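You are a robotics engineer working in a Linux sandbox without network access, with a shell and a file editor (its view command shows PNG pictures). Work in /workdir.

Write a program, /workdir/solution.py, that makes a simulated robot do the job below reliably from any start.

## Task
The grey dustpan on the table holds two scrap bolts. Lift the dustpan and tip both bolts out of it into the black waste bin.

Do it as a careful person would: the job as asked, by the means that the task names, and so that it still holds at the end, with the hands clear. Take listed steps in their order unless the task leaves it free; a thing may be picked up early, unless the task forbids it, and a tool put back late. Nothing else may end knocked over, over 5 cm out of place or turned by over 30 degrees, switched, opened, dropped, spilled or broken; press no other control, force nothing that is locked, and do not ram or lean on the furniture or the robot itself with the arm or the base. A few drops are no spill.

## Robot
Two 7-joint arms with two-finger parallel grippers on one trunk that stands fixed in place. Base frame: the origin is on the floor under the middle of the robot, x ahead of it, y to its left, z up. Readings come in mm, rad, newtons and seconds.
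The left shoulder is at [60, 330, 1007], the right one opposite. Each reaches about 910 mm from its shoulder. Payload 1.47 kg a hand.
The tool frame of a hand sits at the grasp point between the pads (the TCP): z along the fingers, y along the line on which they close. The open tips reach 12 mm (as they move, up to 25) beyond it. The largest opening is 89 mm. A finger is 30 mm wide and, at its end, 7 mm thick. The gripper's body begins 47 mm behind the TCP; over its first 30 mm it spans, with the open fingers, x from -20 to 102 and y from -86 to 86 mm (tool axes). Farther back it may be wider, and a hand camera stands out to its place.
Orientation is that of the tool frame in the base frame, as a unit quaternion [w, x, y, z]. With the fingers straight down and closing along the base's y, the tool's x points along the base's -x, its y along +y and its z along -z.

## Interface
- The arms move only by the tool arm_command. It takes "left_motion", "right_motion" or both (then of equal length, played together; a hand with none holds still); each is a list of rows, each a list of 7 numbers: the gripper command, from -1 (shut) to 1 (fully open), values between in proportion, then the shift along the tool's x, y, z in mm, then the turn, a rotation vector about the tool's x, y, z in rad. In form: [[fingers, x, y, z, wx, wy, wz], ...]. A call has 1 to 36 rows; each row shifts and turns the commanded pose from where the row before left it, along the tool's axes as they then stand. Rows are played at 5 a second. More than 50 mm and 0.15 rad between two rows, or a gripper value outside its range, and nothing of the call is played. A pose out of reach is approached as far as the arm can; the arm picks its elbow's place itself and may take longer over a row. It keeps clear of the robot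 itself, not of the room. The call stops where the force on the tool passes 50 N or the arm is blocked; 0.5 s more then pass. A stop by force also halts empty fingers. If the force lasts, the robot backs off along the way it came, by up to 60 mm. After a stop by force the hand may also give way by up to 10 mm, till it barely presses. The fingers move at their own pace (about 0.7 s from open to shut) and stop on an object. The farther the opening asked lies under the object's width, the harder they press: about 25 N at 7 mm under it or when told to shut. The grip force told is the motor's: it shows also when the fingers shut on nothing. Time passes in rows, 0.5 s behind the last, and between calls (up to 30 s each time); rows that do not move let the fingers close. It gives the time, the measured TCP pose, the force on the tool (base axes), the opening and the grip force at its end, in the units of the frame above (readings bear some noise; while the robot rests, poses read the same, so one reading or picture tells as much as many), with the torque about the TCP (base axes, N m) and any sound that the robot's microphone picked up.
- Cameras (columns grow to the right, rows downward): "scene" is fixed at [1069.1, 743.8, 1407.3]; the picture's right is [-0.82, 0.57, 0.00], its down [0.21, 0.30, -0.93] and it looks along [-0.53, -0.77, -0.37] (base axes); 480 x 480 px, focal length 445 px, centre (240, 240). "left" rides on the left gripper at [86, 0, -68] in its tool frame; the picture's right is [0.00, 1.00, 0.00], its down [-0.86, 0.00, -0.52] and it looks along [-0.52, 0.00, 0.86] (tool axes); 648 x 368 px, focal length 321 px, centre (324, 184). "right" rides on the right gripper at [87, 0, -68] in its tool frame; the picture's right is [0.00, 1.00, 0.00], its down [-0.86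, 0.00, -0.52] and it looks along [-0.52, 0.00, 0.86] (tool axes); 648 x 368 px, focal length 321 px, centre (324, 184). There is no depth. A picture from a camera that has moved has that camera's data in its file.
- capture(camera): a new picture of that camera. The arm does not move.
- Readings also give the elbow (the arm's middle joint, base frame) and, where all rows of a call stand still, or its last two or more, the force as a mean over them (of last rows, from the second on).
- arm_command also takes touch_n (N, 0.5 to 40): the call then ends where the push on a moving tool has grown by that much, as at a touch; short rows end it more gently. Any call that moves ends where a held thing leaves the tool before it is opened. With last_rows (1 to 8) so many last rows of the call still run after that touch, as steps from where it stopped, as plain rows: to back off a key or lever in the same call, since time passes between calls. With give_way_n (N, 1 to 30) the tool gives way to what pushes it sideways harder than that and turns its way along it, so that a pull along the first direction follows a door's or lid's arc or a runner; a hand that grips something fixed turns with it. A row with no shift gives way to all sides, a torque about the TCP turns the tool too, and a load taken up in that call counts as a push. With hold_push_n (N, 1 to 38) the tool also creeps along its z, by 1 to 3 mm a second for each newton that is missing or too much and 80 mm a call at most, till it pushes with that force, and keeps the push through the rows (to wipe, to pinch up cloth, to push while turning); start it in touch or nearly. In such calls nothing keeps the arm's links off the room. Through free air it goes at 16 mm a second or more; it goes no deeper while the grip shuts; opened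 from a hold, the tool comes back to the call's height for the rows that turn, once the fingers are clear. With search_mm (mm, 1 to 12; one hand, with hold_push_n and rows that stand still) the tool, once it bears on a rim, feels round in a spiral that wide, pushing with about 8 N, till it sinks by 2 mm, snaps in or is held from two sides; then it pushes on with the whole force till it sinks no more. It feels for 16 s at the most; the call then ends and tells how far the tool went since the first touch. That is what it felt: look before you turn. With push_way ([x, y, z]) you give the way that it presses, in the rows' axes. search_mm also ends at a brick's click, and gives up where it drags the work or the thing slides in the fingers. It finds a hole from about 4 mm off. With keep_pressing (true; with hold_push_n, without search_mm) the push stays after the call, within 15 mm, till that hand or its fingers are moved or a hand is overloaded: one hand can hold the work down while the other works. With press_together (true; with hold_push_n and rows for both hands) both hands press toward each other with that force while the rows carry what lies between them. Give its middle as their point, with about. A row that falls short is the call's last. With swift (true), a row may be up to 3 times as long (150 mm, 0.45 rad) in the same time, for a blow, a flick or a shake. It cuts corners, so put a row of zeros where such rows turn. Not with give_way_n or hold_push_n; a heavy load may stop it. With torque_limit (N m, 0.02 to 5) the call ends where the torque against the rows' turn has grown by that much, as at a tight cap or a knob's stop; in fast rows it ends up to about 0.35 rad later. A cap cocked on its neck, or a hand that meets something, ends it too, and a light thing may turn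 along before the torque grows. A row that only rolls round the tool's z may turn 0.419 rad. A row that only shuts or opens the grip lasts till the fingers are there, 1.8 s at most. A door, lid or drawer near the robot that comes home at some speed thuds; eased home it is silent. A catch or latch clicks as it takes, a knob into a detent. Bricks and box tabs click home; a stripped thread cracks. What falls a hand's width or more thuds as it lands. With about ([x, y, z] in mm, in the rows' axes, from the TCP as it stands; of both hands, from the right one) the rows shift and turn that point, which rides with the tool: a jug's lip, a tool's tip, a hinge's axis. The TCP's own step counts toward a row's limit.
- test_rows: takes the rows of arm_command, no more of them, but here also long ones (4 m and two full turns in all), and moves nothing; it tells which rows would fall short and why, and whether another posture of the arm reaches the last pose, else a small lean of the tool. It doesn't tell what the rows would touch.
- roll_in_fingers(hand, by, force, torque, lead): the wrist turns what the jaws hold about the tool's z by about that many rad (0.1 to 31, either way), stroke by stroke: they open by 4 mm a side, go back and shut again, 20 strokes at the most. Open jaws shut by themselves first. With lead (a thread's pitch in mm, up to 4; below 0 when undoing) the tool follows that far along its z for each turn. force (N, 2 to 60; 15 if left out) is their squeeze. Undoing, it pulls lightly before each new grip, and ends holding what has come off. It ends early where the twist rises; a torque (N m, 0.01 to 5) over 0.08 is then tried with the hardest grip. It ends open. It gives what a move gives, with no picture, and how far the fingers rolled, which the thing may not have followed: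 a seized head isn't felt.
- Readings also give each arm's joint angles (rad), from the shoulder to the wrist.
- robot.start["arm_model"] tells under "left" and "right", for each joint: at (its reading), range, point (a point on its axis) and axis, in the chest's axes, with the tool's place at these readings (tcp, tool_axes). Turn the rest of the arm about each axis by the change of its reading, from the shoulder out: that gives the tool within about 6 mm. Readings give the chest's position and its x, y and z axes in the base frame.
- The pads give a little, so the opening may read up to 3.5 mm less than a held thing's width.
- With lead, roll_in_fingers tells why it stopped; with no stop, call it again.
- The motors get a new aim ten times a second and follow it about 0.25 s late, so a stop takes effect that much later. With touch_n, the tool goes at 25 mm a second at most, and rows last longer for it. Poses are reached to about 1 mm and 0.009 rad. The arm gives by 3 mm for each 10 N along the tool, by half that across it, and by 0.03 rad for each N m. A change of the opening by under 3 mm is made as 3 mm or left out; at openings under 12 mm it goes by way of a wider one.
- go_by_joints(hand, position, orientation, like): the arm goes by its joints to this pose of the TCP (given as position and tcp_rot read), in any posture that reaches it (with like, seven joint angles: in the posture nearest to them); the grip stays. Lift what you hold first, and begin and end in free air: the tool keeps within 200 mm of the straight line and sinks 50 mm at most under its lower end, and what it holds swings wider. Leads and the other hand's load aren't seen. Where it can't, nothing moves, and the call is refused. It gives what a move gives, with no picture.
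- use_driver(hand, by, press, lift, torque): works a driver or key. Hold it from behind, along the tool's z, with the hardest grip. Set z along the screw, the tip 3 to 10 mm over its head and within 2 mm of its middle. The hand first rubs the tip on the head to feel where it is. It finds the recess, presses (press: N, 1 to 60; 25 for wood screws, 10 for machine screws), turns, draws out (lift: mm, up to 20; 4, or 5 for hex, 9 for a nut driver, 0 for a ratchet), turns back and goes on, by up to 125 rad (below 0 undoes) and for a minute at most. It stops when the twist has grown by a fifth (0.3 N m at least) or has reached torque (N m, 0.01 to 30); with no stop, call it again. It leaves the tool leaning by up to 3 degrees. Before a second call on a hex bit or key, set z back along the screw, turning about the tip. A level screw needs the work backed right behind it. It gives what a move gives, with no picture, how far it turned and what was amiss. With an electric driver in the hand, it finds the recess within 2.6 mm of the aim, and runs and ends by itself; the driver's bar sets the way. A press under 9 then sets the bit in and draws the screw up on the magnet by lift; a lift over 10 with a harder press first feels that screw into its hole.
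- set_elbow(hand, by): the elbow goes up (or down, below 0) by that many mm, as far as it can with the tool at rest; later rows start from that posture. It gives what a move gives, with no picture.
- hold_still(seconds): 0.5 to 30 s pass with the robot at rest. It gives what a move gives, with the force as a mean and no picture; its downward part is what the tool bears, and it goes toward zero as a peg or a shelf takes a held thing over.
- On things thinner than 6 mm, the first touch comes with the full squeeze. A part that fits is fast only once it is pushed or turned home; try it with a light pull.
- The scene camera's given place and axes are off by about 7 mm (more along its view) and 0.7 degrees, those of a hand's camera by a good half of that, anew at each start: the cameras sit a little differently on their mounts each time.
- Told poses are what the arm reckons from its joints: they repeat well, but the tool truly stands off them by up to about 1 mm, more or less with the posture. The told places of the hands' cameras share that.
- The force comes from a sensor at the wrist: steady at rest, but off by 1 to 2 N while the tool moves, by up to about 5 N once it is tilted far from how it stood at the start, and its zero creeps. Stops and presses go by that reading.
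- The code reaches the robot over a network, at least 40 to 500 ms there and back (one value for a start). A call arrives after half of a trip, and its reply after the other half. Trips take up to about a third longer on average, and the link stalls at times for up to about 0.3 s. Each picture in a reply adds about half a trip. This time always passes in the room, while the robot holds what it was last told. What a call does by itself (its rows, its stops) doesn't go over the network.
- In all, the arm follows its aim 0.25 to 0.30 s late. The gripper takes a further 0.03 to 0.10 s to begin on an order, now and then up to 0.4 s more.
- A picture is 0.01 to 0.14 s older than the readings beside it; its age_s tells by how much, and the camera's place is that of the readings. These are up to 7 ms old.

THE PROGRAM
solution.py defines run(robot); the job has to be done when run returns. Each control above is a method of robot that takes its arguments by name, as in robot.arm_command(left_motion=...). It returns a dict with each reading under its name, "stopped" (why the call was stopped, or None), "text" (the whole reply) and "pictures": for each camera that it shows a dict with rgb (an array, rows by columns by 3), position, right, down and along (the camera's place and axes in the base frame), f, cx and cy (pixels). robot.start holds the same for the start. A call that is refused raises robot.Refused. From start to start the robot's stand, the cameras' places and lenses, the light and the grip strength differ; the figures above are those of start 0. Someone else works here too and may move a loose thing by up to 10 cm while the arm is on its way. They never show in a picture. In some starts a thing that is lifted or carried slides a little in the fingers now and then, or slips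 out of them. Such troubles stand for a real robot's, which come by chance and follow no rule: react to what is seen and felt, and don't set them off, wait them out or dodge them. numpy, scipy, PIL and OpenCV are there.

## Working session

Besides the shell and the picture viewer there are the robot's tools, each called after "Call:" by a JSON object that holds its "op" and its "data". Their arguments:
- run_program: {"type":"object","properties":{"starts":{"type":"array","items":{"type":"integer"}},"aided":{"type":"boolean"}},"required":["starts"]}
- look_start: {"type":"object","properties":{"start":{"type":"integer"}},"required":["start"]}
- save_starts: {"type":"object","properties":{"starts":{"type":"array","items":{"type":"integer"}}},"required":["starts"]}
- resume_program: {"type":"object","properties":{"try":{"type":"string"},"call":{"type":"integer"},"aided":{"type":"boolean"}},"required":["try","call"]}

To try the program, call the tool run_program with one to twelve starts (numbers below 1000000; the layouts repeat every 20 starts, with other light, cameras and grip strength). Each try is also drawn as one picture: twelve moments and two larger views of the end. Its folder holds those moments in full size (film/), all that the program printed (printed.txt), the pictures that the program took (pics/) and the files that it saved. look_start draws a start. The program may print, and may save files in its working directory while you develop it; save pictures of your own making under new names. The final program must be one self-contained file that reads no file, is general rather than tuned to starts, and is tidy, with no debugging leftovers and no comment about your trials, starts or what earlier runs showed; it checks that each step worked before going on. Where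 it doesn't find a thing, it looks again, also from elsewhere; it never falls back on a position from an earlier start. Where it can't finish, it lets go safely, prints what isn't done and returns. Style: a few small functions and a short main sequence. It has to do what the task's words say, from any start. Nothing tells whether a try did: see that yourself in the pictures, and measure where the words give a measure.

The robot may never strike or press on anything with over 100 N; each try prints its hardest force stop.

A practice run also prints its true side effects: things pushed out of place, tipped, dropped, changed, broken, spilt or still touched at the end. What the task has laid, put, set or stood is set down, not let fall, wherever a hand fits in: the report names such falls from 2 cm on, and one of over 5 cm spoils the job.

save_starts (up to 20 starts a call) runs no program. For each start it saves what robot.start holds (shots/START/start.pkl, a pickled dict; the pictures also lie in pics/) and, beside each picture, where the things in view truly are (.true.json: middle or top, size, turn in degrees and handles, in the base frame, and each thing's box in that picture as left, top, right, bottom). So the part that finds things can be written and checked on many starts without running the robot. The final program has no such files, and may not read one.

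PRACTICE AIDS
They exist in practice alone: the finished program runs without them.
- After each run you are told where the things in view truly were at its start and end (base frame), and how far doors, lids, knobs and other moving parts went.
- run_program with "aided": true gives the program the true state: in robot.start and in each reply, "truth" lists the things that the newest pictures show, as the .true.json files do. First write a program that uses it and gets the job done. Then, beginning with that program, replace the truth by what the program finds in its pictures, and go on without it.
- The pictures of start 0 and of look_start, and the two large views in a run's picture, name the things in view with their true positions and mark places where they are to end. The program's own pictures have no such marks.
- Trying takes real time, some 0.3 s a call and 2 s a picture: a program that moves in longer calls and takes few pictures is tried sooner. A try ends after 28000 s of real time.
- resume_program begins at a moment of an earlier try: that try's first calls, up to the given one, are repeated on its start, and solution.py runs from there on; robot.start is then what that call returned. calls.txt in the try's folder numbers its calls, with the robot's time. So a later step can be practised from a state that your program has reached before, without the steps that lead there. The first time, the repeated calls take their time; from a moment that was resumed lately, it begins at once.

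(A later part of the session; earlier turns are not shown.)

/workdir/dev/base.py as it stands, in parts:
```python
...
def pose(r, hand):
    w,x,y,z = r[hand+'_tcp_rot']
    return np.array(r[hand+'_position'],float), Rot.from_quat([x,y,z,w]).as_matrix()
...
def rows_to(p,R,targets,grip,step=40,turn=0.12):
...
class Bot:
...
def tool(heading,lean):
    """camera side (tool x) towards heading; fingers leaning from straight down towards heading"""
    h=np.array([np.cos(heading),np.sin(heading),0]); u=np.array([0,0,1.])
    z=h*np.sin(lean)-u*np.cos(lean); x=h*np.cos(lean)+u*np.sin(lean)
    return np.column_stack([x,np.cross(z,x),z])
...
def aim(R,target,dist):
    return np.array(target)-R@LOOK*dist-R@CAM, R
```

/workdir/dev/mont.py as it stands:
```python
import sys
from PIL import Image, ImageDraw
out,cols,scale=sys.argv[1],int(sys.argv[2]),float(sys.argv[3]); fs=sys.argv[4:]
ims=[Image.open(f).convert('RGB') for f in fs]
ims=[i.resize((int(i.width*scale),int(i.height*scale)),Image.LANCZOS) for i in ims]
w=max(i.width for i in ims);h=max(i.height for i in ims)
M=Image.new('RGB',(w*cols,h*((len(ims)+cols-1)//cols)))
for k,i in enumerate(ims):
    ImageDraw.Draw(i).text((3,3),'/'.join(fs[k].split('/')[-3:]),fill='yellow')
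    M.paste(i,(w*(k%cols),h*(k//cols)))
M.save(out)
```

Call:
{"op": "run_program", "data": {"starts": [2,3,4,5,6,7,8,9], "aided": true}}

```text
start 2: the program ran to its end; ended at 53 s after 30 calls; force stops 0; side effects: none; picture: runs/006_start2/film.png
truly, at the start (base frame, mm): dustpan middle [690.0, 208.0, 802.0], turned -90.0 degrees; waste bin middle [755.0, -236.0, 906.0], turned -90.0 degrees; bolt middle [720.0, 170.0, 782.0], turned -90.0 degrees; bolt middle [660.0, 170.0, 782.0], turned -90.0 degrees
truly, at the end (base frame, mm): dustpan middle [695.0, 202.0, 802.0], turned -90.0 degrees; waste bin middle [753.0, -234.0, 906.0], turned -90.0 degrees; bolt middle [775.0, -256.0, 780.0], turned -66.0 degrees; bolt middle [688.0, -248.0, 782.0], turned 85.0 degrees; fibre tag middle [910.0, -120.0, 771.0], turned -90.0 degrees
0, 209.0, 920.0] -90.0 bin [755.0, -236.0] [[721.0, 172.0, 899.0], [661.0, 172.0, 899.0]]  
lift 21.4 w 3.3 rel [-0.  0. -5.] tilt 3 pan [691.0, 208.0, 1017.0] -90.0 bin [755.0, -236.0] [[721.0, 171.0, 996.0], [661.0, 171.0, 996.0]]  
lift 22.9 w 3.3 rel [ 0.  0. -5.] tilt 4 pan [690.0, 208.0, 1105.0] -90.0 bin [755.0, -236.0] [[719.0, 172.0, 1083.0], [659.0, 171.0, 1084.0]]  
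see scene 22.9 w 3.3 rel [ 0.  0. -4.] tilt 4 pan [690.0, 208.0, 1106.0] -90.0 bin [755.0, -236.0] [[720.0, 171.0, 1083.0], [659.0, 171.0, 1085.0]]  
over 26.1 w 3.3 rel [-0.  1. -5.] tilt 4 pan [843.0, -49.0, 1112.0] -115.0 bin [755.0, -236.0] [[854.0, -94.0, 1090.0], [800.0, -69.0, 1090.0]]  
see scene 26.1 w 3.3 rel [-0.  1. -5.] tilt 4 pan [843.0, -49.0, 1112.0] -115.0 bin [755.0, -236.0] [[854.0, -95.0, 1090.0], [800.0, -69.0, 1090.0]]  
see left 26.1 w 3.3 rel [-0.  1. -5.] tilt 4 pan [843.0, -49.0, 1112.0] -115.0 bin [755.0, -236.0] [[800.0, -69.0, 1090.0]]  
tip 28.3 w 3.3 rel [-0.  0. -4.] tilt 33 pan [827.0, -83.0, 1176.0] -116.0 bin [755.0, -236.0] [[770.0, -135.0, 1107.0]]  
tip 30.3 w 3.3 rel [ 8.  0. -6.] tilt 64 pan [795.0, -151.0, 1222.0] -116.0 bin [755.0, -236.0] [[758.0, -161.0, 1127.0]]  
tip 32.5 w 3.3 rel [ 7.  1. -6.] tilt 94 pan [760.0, -228.0, 1231.0] 71.0 bin [753.0, -234.0] [[688.0, -248.0, 782.0]] thud, thud, thud 
back 36.9 w 2.6 rel [  7.   0. -12.] tilt 10 pan [839.0, -54.0, 1102.0] -115.0 bin [753.0, -234.0] [[688.0, -248.0, 782.0]]  
home 38.9 w 3.3 rel [  7.   0. -13.] tilt 9 pan [692.0, 200.0, 1099.0] -90.0 bin [753.0, -234.0] [[688.0, -248.0, 782.0]]  
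home 41.3 w 3.3 rel [  8.   1. -13.] tilt 10 pan [691.0, 201.0, 940.0] -90.0 bin [753.0, -234.0] [[688.0, -248.0, 782.0]]  
home 42.6 w 3.3 rel [  8.   0. -13.] tilt 9 pan [690.0, 200.0, 829.0] -90.0 bin [753.0, -234.0] [[688.0, -248.0, 782.0]]  
see right 42.6 w 3.3 rel [  7.   0. -12.] tilt 9 pan [690.0, 201.0, 830.0] -90.0 bin [753.0, -234.0] []  
set 44.4 w 3.3 rel [  7.   0. -11.] tilt 0 pan [691.0, 202.0, 802.0] -90.0 bin [753.0, -234.0] []  
open 45.8 w 36.0 rel [5. 6. 3.] tilt 0 pan [695.0, 202.0, 802.0] -90.0 bin [753.0, -234.0] []  
up 48.2 w 36.0 rel [ -56.   35. -328.] tilt 0 pan [695.0, 202.0, 802.0] -90.0 bin [753.0, -234.0] []  
look 52.4 w 88.8 rel [ -42. -557. -339.] tilt 0 pan [695.0, 202.0, 802.0] -90.0 bin [753.0, -234.0] []  
see right 52.4 w 88.8 rel [ -42. -557. -339.] tilt 0 pan [695.0, 202.0, 802.0] -90.0 bin [753.0, -234.0] [[775.0, -256.0, 780.0], [688.0, -248.0, 782.0]]

start 3: the program ran to its end; ended at 19 s after 16 calls; force stops 0; side effects: none; picture: runs/006_start3/film.png
truly, at the start (base frame, mm): dustpan middle [640.0, 258.0, 802.0], turned -90.0 degrees; waste bin middle [705.0, -186.0, 906.0], turned -90.0 degrees; bolt middle [670.0, 220.0, 782.0], turned -90.0 degrees; bolt middle [610.0, 220.0, 782.0], turned -90.0 degrees
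truly, at the end (base frame, mm): dustpan middle [540.0, 272.0, 802.0], turned -82.0 degrees; waste bin middle [705.0, -186.0, 906.0], turned -90.0 degrees; bolt middle [651.0, 251.0, 782.0], turned -76.0 degrees; bolt middle [647.0, 221.0, 783.0], turned -68.0 degrees; tape roll middle [830.0, 280.0, 794.0], turned -90.0 degrees; tape roll middle [840.0, 400.0, 794.0], turned -90.0 degrees; fibre tag middle [860.0, 90.0, 771.0], turned -74.0 degrees
]  
see left 4.2 w 88.8 rel [ -88.  264. -596.] tilt 0 pan [640.0, 258.0, 802.0] -90.0 bin [705.0, -186.0] [[670.0, 220.0, 782.0], [610.0, 220.0, 782.0]]  
high 8.0 w 35.3 rel [ -30.  -60. -299.] tilt 0 pan [640.0, 258.0, 802.0] -90.0 bin [705.0, -186.0] [[670.0, 220.0, 782.0], [610.0, 220.0, 782.0]]  
see right 8.0 w 35.3 rel [ -30.  -60. -299.] tilt 0 pan [640.0, 258.0, 802.0] -90.0 bin [705.0, -186.0] [[670.0, 220.0, 782.0], [610.0, 220.0, 782.0]]  
see scene 8.0 w 35.3 rel [ -30.  -60. -299.] tilt 0 pan [640.0, 258.0, 802.0] -90.0 bin [705.0, -186.0] [[670.0, 220.0, 782.0], [610.0, 220.0, 782.0]]  
pre 10.0 w 35.3 rel [  1.  -1. -71.] tilt 0 pan [640.0, 258.0, 802.0] -90.0 bin [705.0, -186.0] [[670.0, 220.0, 782.0], [610.0, 220.0, 782.0]]  
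see scene 10.0 w 35.3 rel [  1.  -1. -71.] tilt 0 pan [640.0, 258.0, 802.0] -90.0 bin [705.0, -186.0] [[670.0, 220.0, 782.0], [610.0, 220.0, 782.0]]  
down 11.9 w 35.3 rel [-0.  1.  0.] tilt 0 pan [640.0, 258.0, 802.0] -90.0 bin [705.0, -186.0] [[670.0, 220.0, 782.0], [610.0, 220.0, 782.0]]  
shut 13.3 w 3.3 rel [ 1. -1.  0.] tilt 0 pan [639.0, 258.0, 802.0] -90.0 bin [705.0, -186.0] [[670.0, 219.0, 782.0], [610.0, 220.0, 782.0]]  
lift 14.3 w 2.6 rel [ -0.   0. -31.] tilt 0 pan [641.0, 257.0, 802.0] -90.0 bin [705.0, -186.0] [[671.0, 218.0, 782.0], [611.0, 218.0, 782.0]]  
lift 15.8 w 5.6 rel [-14. -13. -73.] tilt 21 pan [626.0, 271.0, 848.0] -84.0 bin [705.0, -186.0] [[726.0, 245.0, 789.0], [723.0, 218.0, 791.0]]  
lift 17.5 w 0.0 rel [ -14. -102. -221.] tilt 0 pan [540.0, 272.0, 802.0] -82.0 bin [705.0, -186.0] [[651.0, 251.0, 782.0], [647.0, 221.0, 783.0]]  stopped in row 5 (right hand): the held thing left the tool; the commanded pose is now the measured one
see right 17.5 w 0.0 rel [ -14. -102. -221.] tilt 0 pan [540.0, 272.0, 802.0] -82.0 bin [705.0, -186.0] [[651.0, 251.0, 782.0], [647.0, 221.0, 783.0]]  stopped in row 5 (right hand): the held thing left the tool; the commanded pose is now the measured one
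see left 17.5 w 0.0 rel [ -14. -102. -221.] tilt 0 pan [540.0, 272.0, 802.0] -82.0 bin [705.0, -186.0] [[651.0, 251.0, 782.0], [647.0, 221.0, 783.0]]  stopped in row 5 (right hand): the held thing left the tool; the commanded pose is now the measured one
see scene 17.5 w 0.0 rel [ -14. -102. -221.] tilt 0 pan [540.0, 272.0, 802.0] -82.0 bin [705.0, -186.0] [[651.0, 251.0, 782.0], [647.0, 221.0, 783.0]]  stopped in row 5 (right hand): the held thing left the tool; the commanded pose is now the measured one

start 4: the program ran to its end; ended at 62 s after 30 calls; force stops 0; side effects: none; picture: runs/006_start4/film.png
truly, at the start (base frame, mm): dustpan middle [690.0, 258.0, 802.0], turned -90.0 degrees; waste bin middle [755.0, -186.0, 906.0], turned -90.0 degrees; bolt middle [720.0, 220.0, 782.0], turned -90.0 degrees; bolt middle [660.0, 220.0, 782.0], turned -90.0 degrees
truly, at the end (base frame, mm): dustpan middle [693.0, 254.0, 802.0], turned -90.0 degrees; waste bin middle [755.0, -186.0, 906.0], turned -90.0 degrees; bolt middle [737.0, -248.0, 782.0], turned 113.0 degrees; bolt middle [684.0, -150.0, 783.0], turned 82.0 degrees; fibre tag middle [910.0, -70.0, 771.0], turned -90.0 degrees
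w 3.1 rel [-1.  0. -2.] tilt 1 pan [690.0, 259.0, 1110.0] -90.0 bin [755.0, -186.0] [[720.0, 221.0, 1090.0], [660.0, 221.0, 1091.0]]  
over 30.4 w 3.1 rel [-0.  0. -4.] tilt 2 pan [843.0, 2.0, 1111.0] -115.0 bin [755.0, -186.0] [[854.0, -44.0, 1090.0], [800.0, -19.0, 1090.0]]  
see scene 30.4 w 3.1 rel [-0.  0. -4.] tilt 2 pan [843.0, 2.0, 1111.0] -115.0 bin [755.0, -186.0] [[854.0, -44.0, 1089.0], [800.0, -19.0, 1090.0]]  
see left 30.4 w 3.1 rel [-0.  0. -4.] tilt 2 pan [843.0, 2.0, 1111.0] -115.0 bin [755.0, -186.0] [[854.0, -44.0, 1089.0], [800.0, -19.0, 1090.0]]  
tip 33.8 w 3.1 rel [-0. -0. -3.] tilt 32 pan [826.0, -32.0, 1177.0] -115.0 bin [755.0, -186.0] [[740.0, -249.0, 784.0], [771.0, -86.0, 1109.0]] thud 
tip 35.9 w 3.1 rel [ 2.  0. -3.] tilt 63 pan [795.0, -102.0, 1229.0] -116.0 bin [755.0, -186.0] [[738.0, -248.0, 782.0], [758.0, -115.0, 1135.0]]  
tip 38.9 w 3.1 rel [ 5.  0. -2.] tilt 92 pan [758.0, -179.0, 1234.0] 72.0 bin [755.0, -186.0] [[737.0, -248.0, 782.0], [684.0, -150.0, 783.0]] thud 
back 42.6 w 3.1 rel [ 6. -1. -9.] tilt 7 pan [840.0, -4.0, 1106.0] -115.0 bin [755.0, -186.0] [[737.0, -248.0, 782.0], [684.0, -150.0, 783.0]]  
home 45.7 w 3.1 rel [ 5. -1. -9.] tilt 6 pan [690.0, 252.0, 1102.0] -90.0 bin [755.0, -186.0] [[737.0, -248.0, 782.0], [684.0, -150.0, 783.0]]  
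home 47.8 w 3.1 rel [  5.   0. -11.] tilt 9 pan [690.0, 253.0, 941.0] -89.0 bin [755.0, -186.0] [[737.0, -248.0, 782.0], [684.0, -150.0, 783.0]]  
home 50.1 w 3.1 rel [  5.  -0. -11.] tilt 8 pan [690.0, 252.0, 832.0] -90.0 bin [755.0, -186.0] [[737.0, -248.0, 782.0], [684.0, -150.0, 783.0]]  
see right 50.1 w 3.1 rel [  5.   0. -10.] tilt 8 pan [690.0, 252.0, 833.0] -90.0 bin [755.0, -186.0] [[737.0, -248.0, 782.0], [684.0, -150.0, 783.0]]  
set 52.7 w 2.8 rel [ 5. -0. -9.] tilt 0 pan [691.0, 254.0, 802.0] -90.0 bin [755.0, -186.0] [[737.0, -248.0, 782.0], [684.0, -150.0, 783.0]]  
open 54.4 w 36.0 rel [4. 4. 2.] tilt 0 pan [693.0, 254.0, 802.0] -90.0 bin [755.0, -186.0] [[737.0, -248.0, 782.0], [684.0, -150.0, 783.0]]  
up 57.1 w 36.0 rel [ -56.   33. -327.] tilt 0 pan [693.0, 254.0, 802.0] -90.0 bin [755.0, -186.0] [[737.0, -248.0, 782.0], [684.0, -150.0, 783.0]]  
look 60.9 w 88.5 rel [ -40. -560. -342.] tilt 0 pan [693.0, 254.0, 802.0] -90.0 bin [755.0, -186.0] [[737.0, -248.0, 782.0], [684.0, -150.0, 783.0]]  
see right 60.9 w 88.5 rel [ -40. -560. -342.] tilt 0 pan [693.0, 254.0, 802.0] -90.0 bin [755.0, -186.0] [[737.0, -248.0, 782.0], [684.0, -150.0, 783.0]]

start 5: the program ran to its end; ended at 39 s after 27 calls; force stops 0; side effects: none; picture: runs/006_start5/film.png
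truly, at the start (base frame, mm): dustpan middle [690.0, 208.0, 802.0], turned -90.0 degrees; waste bin middle [755.0, -236.0, 906.0], turned -90.0 degrees; bolt middle [720.0, 170.0, 782.0], turned -90.0 degrees; bolt middle [660.0, 170.0, 782.0], turned -90.0 degrees
truly, at the end (base frame, mm): dustpan middle [687.0, 212.0, 802.0], turned -89.0 degrees; waste bin middle [756.0, -237.0, 906.0], turned -90.0 degrees; tape roll middle [880.0, 230.0, 794.0], turned -90.0 degrees; tape roll middle [890.0, 350.0, 794.0], turned -90.0 degrees; fibre tag middle [910.0, 40.0, 771.0], turned -74.0 degrees; fibre tag middle [910.0, -40.0, 771.0], turned -82.0 degrees
0, -236.0] [[720.0, 170.0, 1001.0], [660.0, 170.0, 1001.0]]  
lift 21.1 w 3.1 rel [-0.  1. -1.] tilt 1 pan [691.0, 207.0, 1112.0] -90.0 bin [755.0, -236.0] [[721.0, 169.0, 1092.0], [661.0, 169.0, 1092.0]]  
see scene 21.1 w 3.1 rel [-0.  1. -2.] tilt 1 pan [691.0, 207.0, 1111.0] -90.0 bin [755.0, -236.0] [[721.0, 169.0, 1091.0], [661.0, 169.0, 1092.0]]  
over 24.0 w 3.1 rel [-0.  0. -2.] tilt 1 pan [843.0, -47.0, 1110.0] -115.0 bin [755.0, -236.0] [[854.0, -94.0, 1090.0], [800.0, -69.0, 1091.0]]  
see scene 24.0 w 3.1 rel [-1. -0. -2.] tilt 1 pan [843.0, -46.0, 1110.0] -115.0 bin [755.0, -236.0] [[854.0, -93.0, 1090.0], [800.0, -68.0, 1091.0]]  
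see left 24.0 w 3.1 rel [-0.  0. -2.] tilt 1 pan [843.0, -47.0, 1110.0] -115.0 bin [755.0, -236.0] [[854.0, -94.0, 1090.0], [800.0, -69.0, 1091.0]]  
tip 26.1 w 3.1 rel [ 0.  0. -1.] tilt 30 pan [827.0, -84.0, 1179.0] -116.0 bin [755.0, -236.0] [[823.0, -165.0, 1114.0], [724.0, -261.0, 878.0]]  
tip 28.2 w 3.1 rel [ 2.  0. -1.] tilt 60 pan [794.0, -152.0, 1230.0] -116.0 bin [755.0, -236.0] [[809.0, -195.0, 1137.0], [778.0, -290.0, 784.0]] thud, thud 
tip 30.0 w 3.1 rel [ 2. -0.  1.] tilt 90 pan [756.0, -235.0, 1237.0] 112.0 bin [756.0, -237.0] [[820.0, -282.0, 781.0], [775.0, -290.0, 784.0]] thud 
back 33.6 w 3.1 rel [ 1. -0. -3.] tilt 2 pan [841.0, -48.0, 1110.0] -114.0 bin [756.0, -237.0] [[820.0, -282.0, 781.0], [775.0, -290.0, 784.0]]  
home 35.6 w 3.1 rel [ 2.  0. -8.] tilt 6 pan [692.0, 206.0, 1104.0] -90.0 bin [756.0, -237.0] [[820.0, -282.0, 781.0], [775.0, -290.0, 784.0]]  
home 37.3 w 0.0 rel [  -4.   -3. -150.] tilt 0 pan [687.0, 212.0, 802.0] -89.0 bin [756.0, -237.0] [[820.0, -282.0, 781.0], [775.0, -290.0, 784.0]] thud stopped in row 4 (right hand): the held thing left the tool; the commanded pose is now the measured one
see right 37.3 w 0.0 rel [  -4.   -3. -150.] tilt 0 pan [687.0, 212.0, 802.0] -89.0 bin [756.0, -237.0] [[820.0, -282.0, 781.0], [775.0, -290.0, 784.0]] thud stopped in row 4 (right hand): the held thing left the tool; the commanded pose is now the measured one
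see left 37.3 w 0.0 rel [  -4.   -3. -150.] tilt 0 pan [687.0, 212.0, 802.0] -89.0 bin [756.0, -237.0] [] thud stopped in row 4 (right hand): the held thing left the tool; the commanded pose is now the measured one
see scene 37.3 w 0.0 rel [  -4.   -3. -150.] tilt 0 pan [687.0, 212.0, 802.0] -89.0 bin [756.0, -237.0] [] thud stopped in row 4 (right hand): the held thing left the tool; the commanded pose is now the measured one

start 6: the program ran to its end; ended at 52 s after 30 calls; force stops 0; side effects: none; picture: runs/006_start6/film.png
truly, at the start (base frame, mm): dustpan middle [640.0, 258.0, 802.0], turned -90.0 degrees; waste bin middle [705.0, -186.0, 906.0], turned -90.0 degrees; bolt middle [670.0, 220.0, 782.0], turned -90.0 degrees; bolt middle [610.0, 220.0, 782.0], turned -90.0 degrees
truly, at the end (base frame, mm): dustpan middle [640.0, 258.0, 802.0], turned -90.0 degrees; waste bin middle [705.0, -186.0, 906.0], turned -90.0 degrees; bolt middle [665.0, -149.0, 783.0], turned -71.0 degrees; bolt middle [709.0, -171.0, 783.0], turned 26.0 degrees; fibre tag middle [860.0, -70.0, 771.0], turned -90.0 degrees
 w 3.2 rel [-1. -0. -1.] tilt 1 pan [640.0, 258.0, 1110.0] -90.0 bin [705.0, -186.0] [[670.0, 220.0, 1091.0], [610.0, 220.0, 1092.0]]  
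over 24.5 w 3.2 rel [-1.  0. -2.] tilt 1 pan [793.0, 4.0, 1112.0] -114.0 bin [705.0, -186.0] [[804.0, -43.0, 1093.0], [750.0, -18.0, 1093.0]]  
see scene 24.5 w 3.2 rel [ 0.  1. -2.] tilt 1 pan [793.0, 3.0, 1112.0] -114.0 bin [705.0, -186.0] [[804.0, -44.0, 1092.0], [750.0, -19.0, 1093.0]]  
see left 24.5 w 3.2 rel [-1.  0. -2.] tilt 1 pan [793.0, 4.0, 1112.0] -114.0 bin [705.0, -186.0] [[805.0, -44.0, 1092.0], [750.0, -19.0, 1093.0]]  
tip 27.0 w 3.2 rel [-1.  0. -1.] tilt 29 pan [777.0, -34.0, 1180.0] -115.0 bin [705.0, -186.0] [[775.0, -117.0, 1115.0], [719.0, -90.0, 1116.0]]  
tip 29.1 w 3.2 rel [ 1. -0. -1.] tilt 60 pan [744.0, -102.0, 1229.0] -116.0 bin [705.0, -186.0] [[759.0, -146.0, 1135.0], [704.0, -119.0, 1136.0]]  
tip 31.8 w 3.2 rel [ 1. -0. -0.] tilt 89 pan [706.0, -183.0, 1239.0] -128.0 bin [705.0, -186.0] [[665.0, -149.0, 783.0], [709.0, -171.0, 783.0]] thud, thud 
back 35.3 w 3.2 rel [-1. -0. -2.] tilt 1 pan [792.0, 2.0, 1113.0] -115.0 bin [705.0, -186.0] [[665.0, -149.0, 783.0], [709.0, -171.0, 783.0]]  
home 37.6 w 3.2 rel [-1.  0. -2.] tilt 1 pan [639.0, 261.0, 1109.0] -89.0 bin [705.0, -186.0] [[665.0, -149.0, 783.0], [709.0, -171.0, 783.0]]  
home 39.3 w 3.2 rel [-0.  0. -1.] tilt 1 pan [641.0, 257.0, 952.0] -90.0 bin [705.0, -186.0] [[665.0, -149.0, 783.0], [709.0, -171.0, 783.0]]  
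home 40.7 w 3.2 rel [-1. -0. -2.] tilt 1 pan [640.0, 259.0, 839.0] -90.0 bin [705.0, -186.0] [[665.0, -149.0, 783.0], [709.0, -171.0, 783.0]]  
see right 40.7 w 3.2 rel [-0. -0. -2.] tilt 1 pan [640.0, 258.0, 839.0] -90.0 bin [705.0, -186.0] [[665.0, -149.0, 783.0], [709.0, -171.0, 783.0]]  
set 43.5 w 3.2 rel [-1.  0. -2.] tilt 1 pan [640.0, 257.0, 803.0] -90.0 bin [705.0, -186.0] [[665.0, -149.0, 783.0], [709.0, -171.0, 783.0]]  
open 45.0 w 36.0 rel [ 1. -0. -3.] tilt 0 pan [640.0, 258.0, 802.0] -90.0 bin [705.0, -186.0] [[665.0, -149.0, 783.0], [709.0, -171.0, 783.0]]  
up 48.3 w 36.0 rel [ -60.   31. -330.] tilt 0 pan [640.0, 258.0, 802.0] -90.0 bin [705.0, -186.0] [[665.0, -149.0, 783.0], [709.0, -171.0, 783.0]]  
look 51.8 w 88.8 rel [ -34. -564. -341.] tilt 0 pan [640.0, 258.0, 802.0] -90.0 bin [705.0, -186.0] [[665.0, -149.0, 783.0], [709.0, -171.0, 783.0]]  
see right 51.8 w 88.8 rel [ -34. -564. -341.] tilt 0 pan [640.0, 258.0, 802.0] -90.0 bin [705.0, -186.0] [[665.0, -149.0, 783.0], [709.0, -171.0, 783.0]]

start 7: the program ran to its end; ended at 51 s after 30 calls; force stops 0; side effects: none; picture: runs/006_start7/film.png
truly, at the start (base frame, mm): dustpan middle [690.0, 258.0, 802.0], turned -90.0 degrees; waste bin middle [755.0, -186.0, 906.0], turned -90.0 degrees; bolt middle [720.0, 220.0, 782.0], turned -90.0 degrees; bolt middle [660.0, 220.0, 782.0], turned -90.0 degrees
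truly, at the end (base frame, mm): dustpan middle [690.0, 258.0, 802.0], turned -90.0 degrees; waste bin middle [753.0, -193.0, 906.0], turned -91.0 degrees; bolt middle [750.0, -129.0, 783.0], turned 166.0 degrees; bolt middle [786.0, -200.0, 783.0], turned -105.0 degrees; fibre tag middle [910.0, -70.0, 771.0], turned -90.0 degrees
.9 w 3.2 rel [ 0.  0. -0.] tilt 1 pan [690.0, 259.0, 1111.0] -89.0 bin [755.0, -186.0] [[721.0, 222.0, 1090.0], [661.0, 221.0, 1091.0]]  
over 24.2 w 3.2 rel [-0. -0. -5.] tilt 4 pan [842.0, -1.0, 1109.0] -115.0 bin [755.0, -186.0] [[854.0, -47.0, 1087.0], [799.0, -22.0, 1087.0]]  
see scene 24.2 w 3.2 rel [-0. -0. -5.] tilt 4 pan [842.0, -1.0, 1109.0] -115.0 bin [755.0, -186.0] [[854.0, -47.0, 1087.0], [799.0, -21.0, 1087.0]]  
see left 24.2 w 3.2 rel [-0. -0. -5.] tilt 4 pan [842.0, -1.0, 1109.0] -115.0 bin [755.0, -186.0] [[854.0, -47.0, 1087.0], [799.0, -21.0, 1087.0]]  
tip 26.4 w 3.2 rel [ 1.  1. -4.] tilt 34 pan [827.0, -32.0, 1177.0] -115.0 bin [755.0, -186.0] [[826.0, -108.0, 1107.0], [772.0, -83.0, 1107.0]]  
tip 28.6 w 3.2 rel [ 2. -0. -3.] tilt 64 pan [795.0, -101.0, 1229.0] -115.0 bin [755.0, -186.0] [[813.0, -136.0, 1133.0], [759.0, -111.0, 1133.0]]  
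tip 30.5 w 3.2 rel [ 1.  0. -3.] tilt 94 pan [758.0, -181.0, 1236.0] 70.0 bin [753.0, -193.0] [[750.0, -129.0, 783.0], [786.0, -200.0, 783.0]] thud, thud 
back 34.0 w 3.2 rel [ 1.  0. -5.] tilt 4 pan [842.0, 0.0, 1110.0] -115.0 bin [753.0, -193.0] [[750.0, -129.0, 783.0], [786.0, -200.0, 783.0]]  
home 36.1 w 3.2 rel [ 1. -0. -6.] tilt 6 pan [689.0, 256.0, 1105.0] -90.0 bin [753.0, -193.0] [[750.0, -129.0, 783.0], [786.0, -200.0, 783.0]]  
home 37.7 w 3.2 rel [ 0. -0. -7.] tilt 6 pan [690.0, 258.0, 945.0] -90.0 bin [753.0, -193.0] [[750.0, -129.0, 783.0], [786.0, -200.0, 783.0]]  
home 39.7 w 3.2 rel [ 0.  0. -7.] tilt 6 pan [691.0, 258.0, 836.0] -90.0 bin [753.0, -193.0] [[750.0, -129.0, 783.0], [786.0, -200.0, 783.0]]  
see right 39.7 w 3.2 rel [ 0.  0. -7.] tilt 6 pan [691.0, 258.0, 836.0] -90.0 bin [753.0, -193.0] [[750.0, -129.0, 783.0], [786.0, -200.0, 783.0]]  
set 41.5 w 2.7 rel [-1. -0. -6.] tilt 0 pan [690.0, 258.0, 802.0] -90.0 bin [753.0, -193.0] [[750.0, -129.0, 783.0], [786.0, -200.0, 783.0]]  
open 43.9 w 35.9 rel [1. 1. 2.] tilt 0 pan [690.0, 258.0, 802.0] -90.0 bin [753.0, -193.0] [[750.0, -129.0, 783.0], [786.0, -200.0, 783.0]]  
up 46.5 w 35.9 rel [ -60.   30. -331.] tilt 0 pan [690.0, 258.0, 802.0] -90.0 bin [753.0, -193.0] [[750.0, -129.0, 783.0], [786.0, -200.0, 783.0]]  
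look 50.8 w 88.8 rel [ -37. -564. -340.] tilt 0 pan [690.0, 258.0, 802.0] -90.0 bin [753.0, -193.0] [[750.0, -129.0, 783.0], [786.0, -200.0, 783.0]]  
see right 50.8 w 88.8 rel [ -37. -564. -340.] tilt 0 pan [690.0, 258.0, 802.0] -90.0 bin [753.0, -193.0] [[750.0, -129.0, 783.0], [786.0, -200.0, 783.0]]

start 8: the program ran to its end; ended at 21 s after 16 calls; force stops 0; side effects: none; picture: runs/006_start8/film.png
truly, at the start (base frame, mm): dustpan middle [690.0, 208.0, 802.0], turned -90.0 degrees; waste bin middle [755.0, -236.0, 906.0], turned -90.0 degrees; bolt middle [720.0, 170.0, 782.0], turned -90.0 degrees; bolt middle [660.0, 170.0, 782.0], turned -90.0 degrees
truly, at the end (base frame, mm): dustpan middle [615.0, 226.0, 802.0], turned -81.0 degrees; waste bin middle [755.0, -236.0, 906.0], turned -90.0 degrees; bolt middle [730.0, 194.0, 782.0], turned -76.0 degrees; bolt middle [723.0, 177.0, 783.0], turned -70.0 degrees; tape roll middle [880.0, 230.0, 794.0], turned -90.0 degrees; tape roll middle [890.0, 350.0, 794.0], turned -90.0 degrees; fibre tag middle [910.0, 40.0, 771.0], turned -74.0 degrees
.0]]  
see left 5.1 w 88.8 rel [ -51.  222. -633.] tilt 0 pan [690.0, 208.0, 802.0] -90.0 bin [755.0, -236.0] [[720.0, 170.0, 782.0], [660.0, 170.0, 782.0]]  
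high 8.9 w 35.6 rel [ -30.  -58. -299.] tilt 0 pan [690.0, 208.0, 802.0] -90.0 bin [755.0, -236.0] [[720.0, 170.0, 782.0], [660.0, 170.0, 782.0]]  
see right 8.9 w 35.6 rel [ -30.  -58. -299.] tilt 0 pan [690.0, 208.0, 802.0] -90.0 bin [755.0, -236.0] [[720.0, 170.0, 782.0], [660.0, 170.0, 782.0]]  
see scene 8.9 w 35.6 rel [ -30.  -58. -299.] tilt 0 pan [690.0, 208.0, 802.0] -90.0 bin [755.0, -236.0] [[720.0, 170.0, 782.0], [660.0, 170.0, 782.0]]  
pre 11.0 w 35.6 rel [ -0.  -3. -73.] tilt 0 pan [690.0, 208.0, 802.0] -90.0 bin [755.0, -236.0] [[720.0, 170.0, 782.0], [660.0, 170.0, 782.0]]  
see scene 11.0 w 35.6 rel [ -0.  -3. -73.] tilt 0 pan [690.0, 208.0, 802.0] -90.0 bin [755.0, -236.0] [[720.0, 170.0, 782.0], [660.0, 170.0, 782.0]]  
down 12.9 w 35.6 rel [2. 2. 2.] tilt 0 pan [690.0, 208.0, 802.0] -90.0 bin [755.0, -236.0] [[720.0, 170.0, 782.0], [660.0, 170.0, 782.0]]  
shut 14.3 w 2.7 rel [ 0. -0.  1.] tilt 0 pan [690.0, 208.0, 802.0] -90.0 bin [755.0, -236.0] [[720.0, 169.0, 782.0], [660.0, 170.0, 782.0]]  
lift 15.3 w 2.7 rel [ -2.   0. -31.] tilt 0 pan [690.0, 209.0, 802.0] -90.0 bin [755.0, -236.0] [[720.0, 171.0, 782.0], [661.0, 170.0, 782.0]]  
lift 16.9 w 5.7 rel [-16. -14. -72.] tilt 21 pan [676.0, 224.0, 849.0] -83.0 bin [755.0, -236.0] [[779.0, 189.0, 789.0], [767.0, 176.0, 794.0]]  
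lift 18.7 w 0.0 rel [ -19.  -76. -220.] tilt 0 pan [615.0, 226.0, 802.0] -81.0 bin [755.0, -236.0] [[730.0, 194.0, 782.0], [723.0, 177.0, 783.0]]  stopped in row 5 (right hand): the held thing left the tool; the commanded pose is now the measured one
see right 18.7 w 0.0 rel [ -19.  -76. -220.] tilt 0 pan [615.0, 226.0, 802.0] -81.0 bin [755.0, -236.0] [[730.0, 194.0, 782.0], [723.0, 177.0, 783.0]]  stopped in row 5 (right hand): the held thing left the tool; the commanded pose is now the measured one
see left 18.7 w 0.0 rel [ -19.  -76. -220.] tilt 0 pan [615.0, 226.0, 802.0] -81.0 bin [755.0, -236.0] [[730.0, 194.0, 782.0], [723.0, 177.0, 783.0]]  stopped in row 5 (right hand): the held thing left the tool; the commanded pose is now the measured one
see scene 18.7 w 0.0 rel [ -19.  -76. -220.] tilt 0 pan [615.0, 226.0, 802.0] -81.0 bin [755.0, -236.0] [[730.0, 194.0, 782.0], [723.0, 177.0, 783.0]]  stopped in row 5 (right hand): the held thing left the tool; the commanded pose is now the measured one

start 9: the program ran to its end; ended at 57 s after 30 calls; force stops 0; side effects: none; picture: runs/006_start9/film.png
truly, at the start (base frame, mm): dustpan middle [640.0, 258.0, 802.0], turned -90.0 degrees; waste bin middle [705.0, -186.0, 906.0], turned -90.0 degrees; bolt middle [670.0, 220.0, 782.0], turned -90.0 degrees; bolt middle [610.0, 220.0, 782.0], turned -90.0 degrees
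truly, at the end (base frame, mm): dustpan middle [640.0, 260.0, 802.0], turned -90.0 degrees; waste bin middle [702.0, -186.0, 906.0], turned -90.0 degrees; bolt middle [662.0, -216.0, 782.0], turned -144.0 degrees; bolt middle [667.0, -126.0, 780.0], turned 5.0 degrees; fibre tag middle [860.0, -70.0, 771.0], turned -90.0 degrees
.6 w 3.3 rel [-2. -0. -2.] tilt 1 pan [640.0, 259.0, 1110.0] -90.0 bin [705.0, -186.0] [[670.0, 221.0, 1090.0], [610.0, 221.0, 1091.0]]  
over 28.7 w 3.3 rel [-2. -0. -2.] tilt 1 pan [794.0, 3.0, 1112.0] -114.0 bin [705.0, -186.0] [[805.0, -44.0, 1092.0], [750.0, -19.0, 1093.0]]  
see scene 28.7 w 3.3 rel [-2. -0. -2.] tilt 1 pan [794.0, 3.0, 1112.0] -114.0 bin [705.0, -186.0] [[805.0, -44.0, 1092.0], [750.0, -19.0, 1093.0]]  
see left 28.7 w 3.3 rel [-2. -0. -2.] tilt 1 pan [794.0, 3.0, 1112.0] -114.0 bin [705.0, -186.0] [[805.0, -44.0, 1092.0], [750.0, -19.0, 1093.0]]  
tip 31.3 w 3.3 rel [-1. -0. -2.] tilt 30 pan [776.0, -33.0, 1179.0] -115.0 bin [705.0, -186.0] [[772.0, -114.0, 1114.0], [718.0, -88.0, 1114.0]]  
tip 33.4 w 3.3 rel [ 0.  0. -0.] tilt 60 pan [745.0, -101.0, 1231.0] -116.0 bin [705.0, -186.0] [[758.0, -143.0, 1137.0], [704.0, -117.0, 1138.0]]  
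tip 35.6 w 3.3 rel [ 0. -1. -1.] tilt 91 pan [706.0, -182.0, 1238.0] 85.0 bin [703.0, -186.0] [[657.0, -210.0, 784.0], [660.0, -137.0, 786.0]] thud, thud 
back 39.3 w 3.3 rel [-1.  0. -2.] tilt 1 pan [793.0, 1.0, 1112.0] -115.0 bin [702.0, -186.0] [[662.0, -216.0, 782.0], [667.0, -126.0, 780.0]]  
home 41.6 w 3.3 rel [-1. -0. -2.] tilt 1 pan [639.0, 260.0, 1109.0] -89.0 bin [702.0, -186.0] [[662.0, -216.0, 782.0], [667.0, -126.0, 780.0]]  
home 43.4 w 3.3 rel [-2. -0. -2.] tilt 1 pan [640.0, 258.0, 949.0] -90.0 bin [702.0, -186.0] [[662.0, -216.0, 782.0], [667.0, -126.0, 780.0]]  
home 45.5 w 3.3 rel [-1.  0. -2.] tilt 1 pan [640.0, 260.0, 841.0] -90.0 bin [702.0, -186.0] [[662.0, -216.0, 782.0], [667.0, -126.0, 780.0]]  
see right 45.5 w 3.3 rel [-0.  1. -2.] tilt 1 pan [641.0, 259.0, 841.0] -90.0 bin [702.0, -186.0] [[662.0, -216.0, 782.0], [667.0, -126.0, 780.0]]  
set 48.4 w 3.3 rel [-1.  1. -2.] tilt 1 pan [640.0, 260.0, 804.0] -90.0 bin [702.0, -186.0] [[662.0, -216.0, 782.0], [667.0, -126.0, 780.0]]  
open 50.0 w 35.9 rel [-2. -0. -3.] tilt 0 pan [640.0, 260.0, 802.0] -90.0 bin [702.0, -186.0] [[662.0, -216.0, 782.0], [667.0, -126.0, 780.0]]  
up 52.6 w 35.9 rel [ -63.   31. -328.] tilt 0 pan [640.0, 260.0, 802.0] -90.0 bin [702.0, -186.0] [[662.0, -216.0, 782.0], [667.0, -126.0, 780.0]]  
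look 56.2 w 88.4 rel [ -36. -566. -343.] tilt 0 pan [640.0, 260.0, 802.0] -90.0 bin [702.0, -186.0] [[662.0, -216.0, 782.0], [667.0, -126.0, 780.0]]  
see right 56.2 w 88.4 rel [ -36. -566. -343.] tilt 0 pan [640.0, 260.0, 802.0] -90.0 bin [702.0, -186.0] [[662.0, -216.0, 782.0], [667.0, -126.0, 780.0]]
```

```bash
cd /workdir; cat runs/006_start3/calls.txt | tr '\n' ';'; cat > dev/e6.py <<'E'
D=np.radians
def run(robot):
    b=Bot(robot); f=open('log.txt','w')
    def log(tag,r):
        T={t['name']:t for t in r['truth']}
        print(tag,r['t'],r['right_position'],'w',r['right_grip_width'],r['right_gripper_force'],'F',r['right_force'],'T',r['right_wrist_torque'],T['dustpan']['centre'],T['dustpan']['tilt'],r['stopped'] or '',file=f,flush=True)
    log('start',b.r); robot.capture(camera='right')
    p,R=pose(b.r,'right')
    for z in (4,8,12,16,20,25,30):
        b.r=robot.arm_command(right_motion=rows_to(*pose(b.r,'right'),[(p+[0,0,z],R)],-1)); log('up',b.r)
    robot.capture(camera='right')
E
cat dev/base.py dev/e6.py > solution.py
```

```text
1 4.2 s arm_command;2 4.2 s capture;3 8.0 s arm_command;4 8.1 s capture;5 8.2 s capture;6 10.0 s arm_command;7 10.1 s capture;8 11.9 s arm_command;9 13.3 s arm_command;10 14.3 s arm_command;11 15.8 s arm_command;12 17.5 s arm_command;13 19.0 s hold_still;14 19.1 s capture;15 19.2 s capture;16 19.3 s capture;
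```

Call:
{"op": "resume_program", "data": {"try": "runs/006_start3", "call": 9, "aided": true}}

```text
start 3: the program ran to its end; ended at 20 s after 9 calls; force stops 0; side effects: dustpan is still touched; picture: runs/007_start3/film.png
truly, at the start (base frame, mm): dustpan middle [640.0, 258.0, 802.0], turned -90.0 degrees; waste bin middle [705.0, -186.0, 906.0], turned -90.0 degrees; bolt middle [670.0, 220.0, 782.0], turned -90.0 degrees; bolt middle [610.0, 220.0, 782.0], turned -90.0 degrees
truly, at the end (base frame, mm): dustpan middle [640.0, 259.0, 817.0], turned -89.0 degrees; waste bin middle [705.0, -186.0, 906.0], turned -90.0 degrees; bolt middle [670.0, 222.0, 797.0], turned -88.0 degrees; bolt middle [610.0, 221.0, 798.0], turned -89.0 degrees; tape roll middle [830.0, 280.0, 794.0], turned -90.0 degrees; tape roll middle [840.0, 400.0, 794.0], turned -90.0 degrees; fibre tag middle [860.0, 90.0, 771.0], turned -74.0 degrees; fibre tag middle [860.0, 10.0, 771.0], turned -82.0 degrees; sticker roll middle [960.0, 270.0, 795.0], turned -90.0 degrees
```

```bash
cd /workdir; ls runs/007_start3; cat runs/007_start3/log.txt;  python3 dev/mont.py view/m.png 2 1 $(ls runs/007_start3/pics/*_right.png | tail -2)
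```

```text
calls.txt
film
film.png
log.txt
pics
printed.txt
solution.py
start 13.3 [518.5, 237.0, 802.9] w 3.3 21.5 F [-2.0, 1.4, 1.2] T [-0.32, -0.15, -0.06] [639.0, 258.0, 802.0] 0 
up 14.2 [519.0, 236.3, 806.2] w 2.6 20.5 F [-1.2, 0.6, -1.8] T [-0.12, -0.1, -0.13] [640.0, 257.0, 803.0] 1 
up 15.1 [518.0, 237.3, 810.2] w 3.3 20.7 F [-1.1, 0.6, -3.4] T [-0.01, 0.26, -0.12] [639.0, 259.0, 806.0] 1 
up 16.0 [518.9, 237.5, 816.9] w 2.6 19.8 F [-0.8, 1.1, 0.0] T [-0.21, -0.02, -0.11] [640.0, 260.0, 802.0] 0 
up 16.9 [518.5, 236.0, 818.0] w 3.3 20.3 F [-0.7, 1.0, -1.2] T [-0.28, -0.23, 0.04] [639.0, 259.0, 803.0] 0 
up 17.7 [517.6, 237.8, 822.6] w 2.6 21.0 F [-1.3, 0.5, -2.3] T [-0.14, 0.01, -0.13] [638.0, 259.0, 805.0] 1 
up 18.5 [518.5, 237.1, 827.1] w 3.3 20.4 F [-1.3, 1.0, -3.7] T [-0.02, 0.28, -0.12] [639.0, 261.0, 809.0] 2 
up 19.4 [518.4, 236.7, 834.2] w 3.3 20.6 F [-1.2, 0.7, -3.5] T [-0.02, 0.28, -0.12] [639.0, 259.0, 817.0] 1 
```

View /workdir/view/m.png

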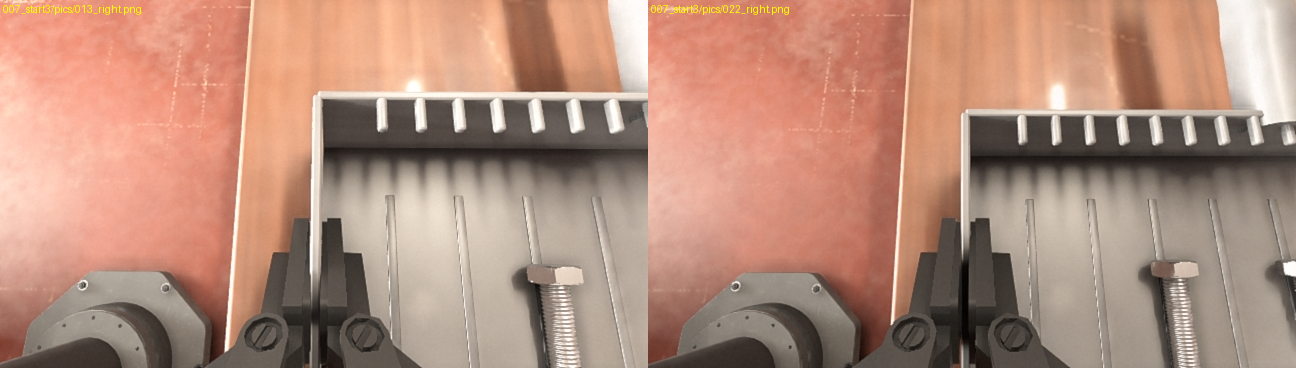

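```bash
cd /workdir; cat > dev/e7.py <<'E'
import json
D=np.radians
def run(robot):
    b=Bot(robot); f=open('log.txt','w'); J=[]
    T={t['name']:t for t in robot.start['truth']}
    LEAN,DIST,H=D(45),145,34
    G=tool(np.pi,LEAN); g=np.array([-DIST,-121,H]); S={}
    def hand(lip,yaw,tilt=0):
        R=Rot.from_euler('ZY',[yaw,tilt]).as_matrix(); return lip+R@g, R@G
    def log(tag,r):
        T.update({t['name']:t for t in r['truth']})
        p,R=pose(b.r,'right'); Rp=R@G.T
        rel=S['rel']=Rp.T@(np.array(T['dustpan']['centre'])-p)+g-[-171.5,0,32]
        J.append(dict(tag=tag,t=b.r['t'],truth=r['truth'],p=p.tolist(),R=R.tolist())); json.dump(J,open('truth.json','w'))
        if not tag.startswith('see'): print(tag,b.r['t'],'w',b.r['right_grip_width'],'Fz',b.r['right_force'][2],'rel',rel.round(0),'tilt',T['dustpan']['tilt'],'pan',T['dustpan']['centre'],T['dustpan']['yaw'],'bin',T['waste bin']['centre'][:2],[t['centre'] for t in r['truth'] if t['name']=='bolt'],b.r.get('heard',''),b.r['stopped'] or '',file=f,flush=True)
    def move(tag,targets,hand='right',grip=None,step=48,turn=.14,still=0,**kw):
        if grip is not None: b.grip[hand]=grip
        rows=rows_to(*pose(b.r,hand),targets,b.grip[hand],step,turn)+[[b.grip[hand],0,0,0,0,0,0]]*still
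        for i in range(0,len(rows),36):
            b.r=robot.arm_command(**{hand+'_motion':rows[i:i+36]},**kw); log(tag,b.r)
            if b.r['stopped'] and not (kw and 'left the' not in b.r['stopped']): raise SystemExit
    def see(*cams):
        for cam in cams: log('see '+cam,robot.capture(camera=cam))
    def pan():
        c=np.array(T['dustpan']['centre']); yaw=D(T['dustpan']['yaw'])
        return np.array([c[0],c[1],770])+171.5*np.array([np.cos(yaw),np.sin(yaw),0]), yaw
    try:
        move('park',[(np.array([450,600,1300.]),tool(D(-70),D(78)))],'left'); see('left')
        lip,yaw=pan(); p,R=hand(lip,yaw)
        move('high',[aim(tool(yaw+np.pi,D(45)),T['dustpan']['centre'],400)],grip=-0.2); see('right')
        for attempt in range(3):
            for i in range(3):
                lip,yaw=pan(); p,R=hand(lip,yaw)
                move('pre',[(p+[0,0,80],R)],grip=-.2); see('right')
                if np.linalg.norm(pan()[0]-lip)<3: break
            move('down',[(p+[0,0,12],R)],step=20)
            move('touch',[(p-[0,0,10],R)],step=2,touch_n=3); print('touch z',b.r['right_position'],file=f)
            move('shut',[(p,R)],grip=-1,still=3); see('right','left')
            move('lift',[hand(lip+[0,0,18],yaw)],step=9); see('right')
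            if S['rel'][2]>-7: break
            move('redo',[(p+[0,0,18],R)],grip=-.2,still=3)
        bn=np.array(T['waste bin']['centre']); psi=np.arctan2(*(bn-T['dustpan']['centre'])[1::-1])-D(8); u=np.array([np.cos(psi),np.sin(psi),0])
        top=np.array([bn[0],bn[1],1042+35]); wait=top-u*160
        move('rise',[hand(lip+[0,0,75],yaw,D(-2)),hand(wait,psi,D(-4))]); see('right','left','scene')
        bn=np.array(T['waste bin']['centre']); top=np.array([bn[0],bn[1],1042+35]); lip2=top-u*25
        move('tip',[hand(lip2,psi,D(4))]+[hand(lip2-[0,0,10],psi,D(k)) for k in range(12,93,8)],turn=.145,still=1); see('left','right')
        move('back',[hand(lip2-u*(84-k)*1.6,psi,D(k)) for k in range(84,3,-8)]+[hand(lip+[0,0,75],yaw),hand(lip+[0,0,30],yaw)],turn=.145); see('right')
        move('set',[hand(lip+[0,0,-2],yaw)],step=5,touch_n=3)
        move('open',[pose(b.r,'right')],grip=-0.2,still=3)
        move('up',[(p+[0,0,80],R),aim(tool(yaw+np.pi,D(45)),T['dustpan']['centre'],400)]); see('right')
        move('look',[(np.array([560,-50,1200.]),tool(D(45),D(40))),aim(tool(D(0),D(31)),[bn[0],bn[1],800],450)],grip=1); see('right')
    except SystemExit:
        robot.hold_still(seconds=1); see('right','left','scene'); log('end',robot.hold_still(seconds=.5))
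E
cat dev/base.py dev/e7.py > solution.py
```

```text
(no output)
```

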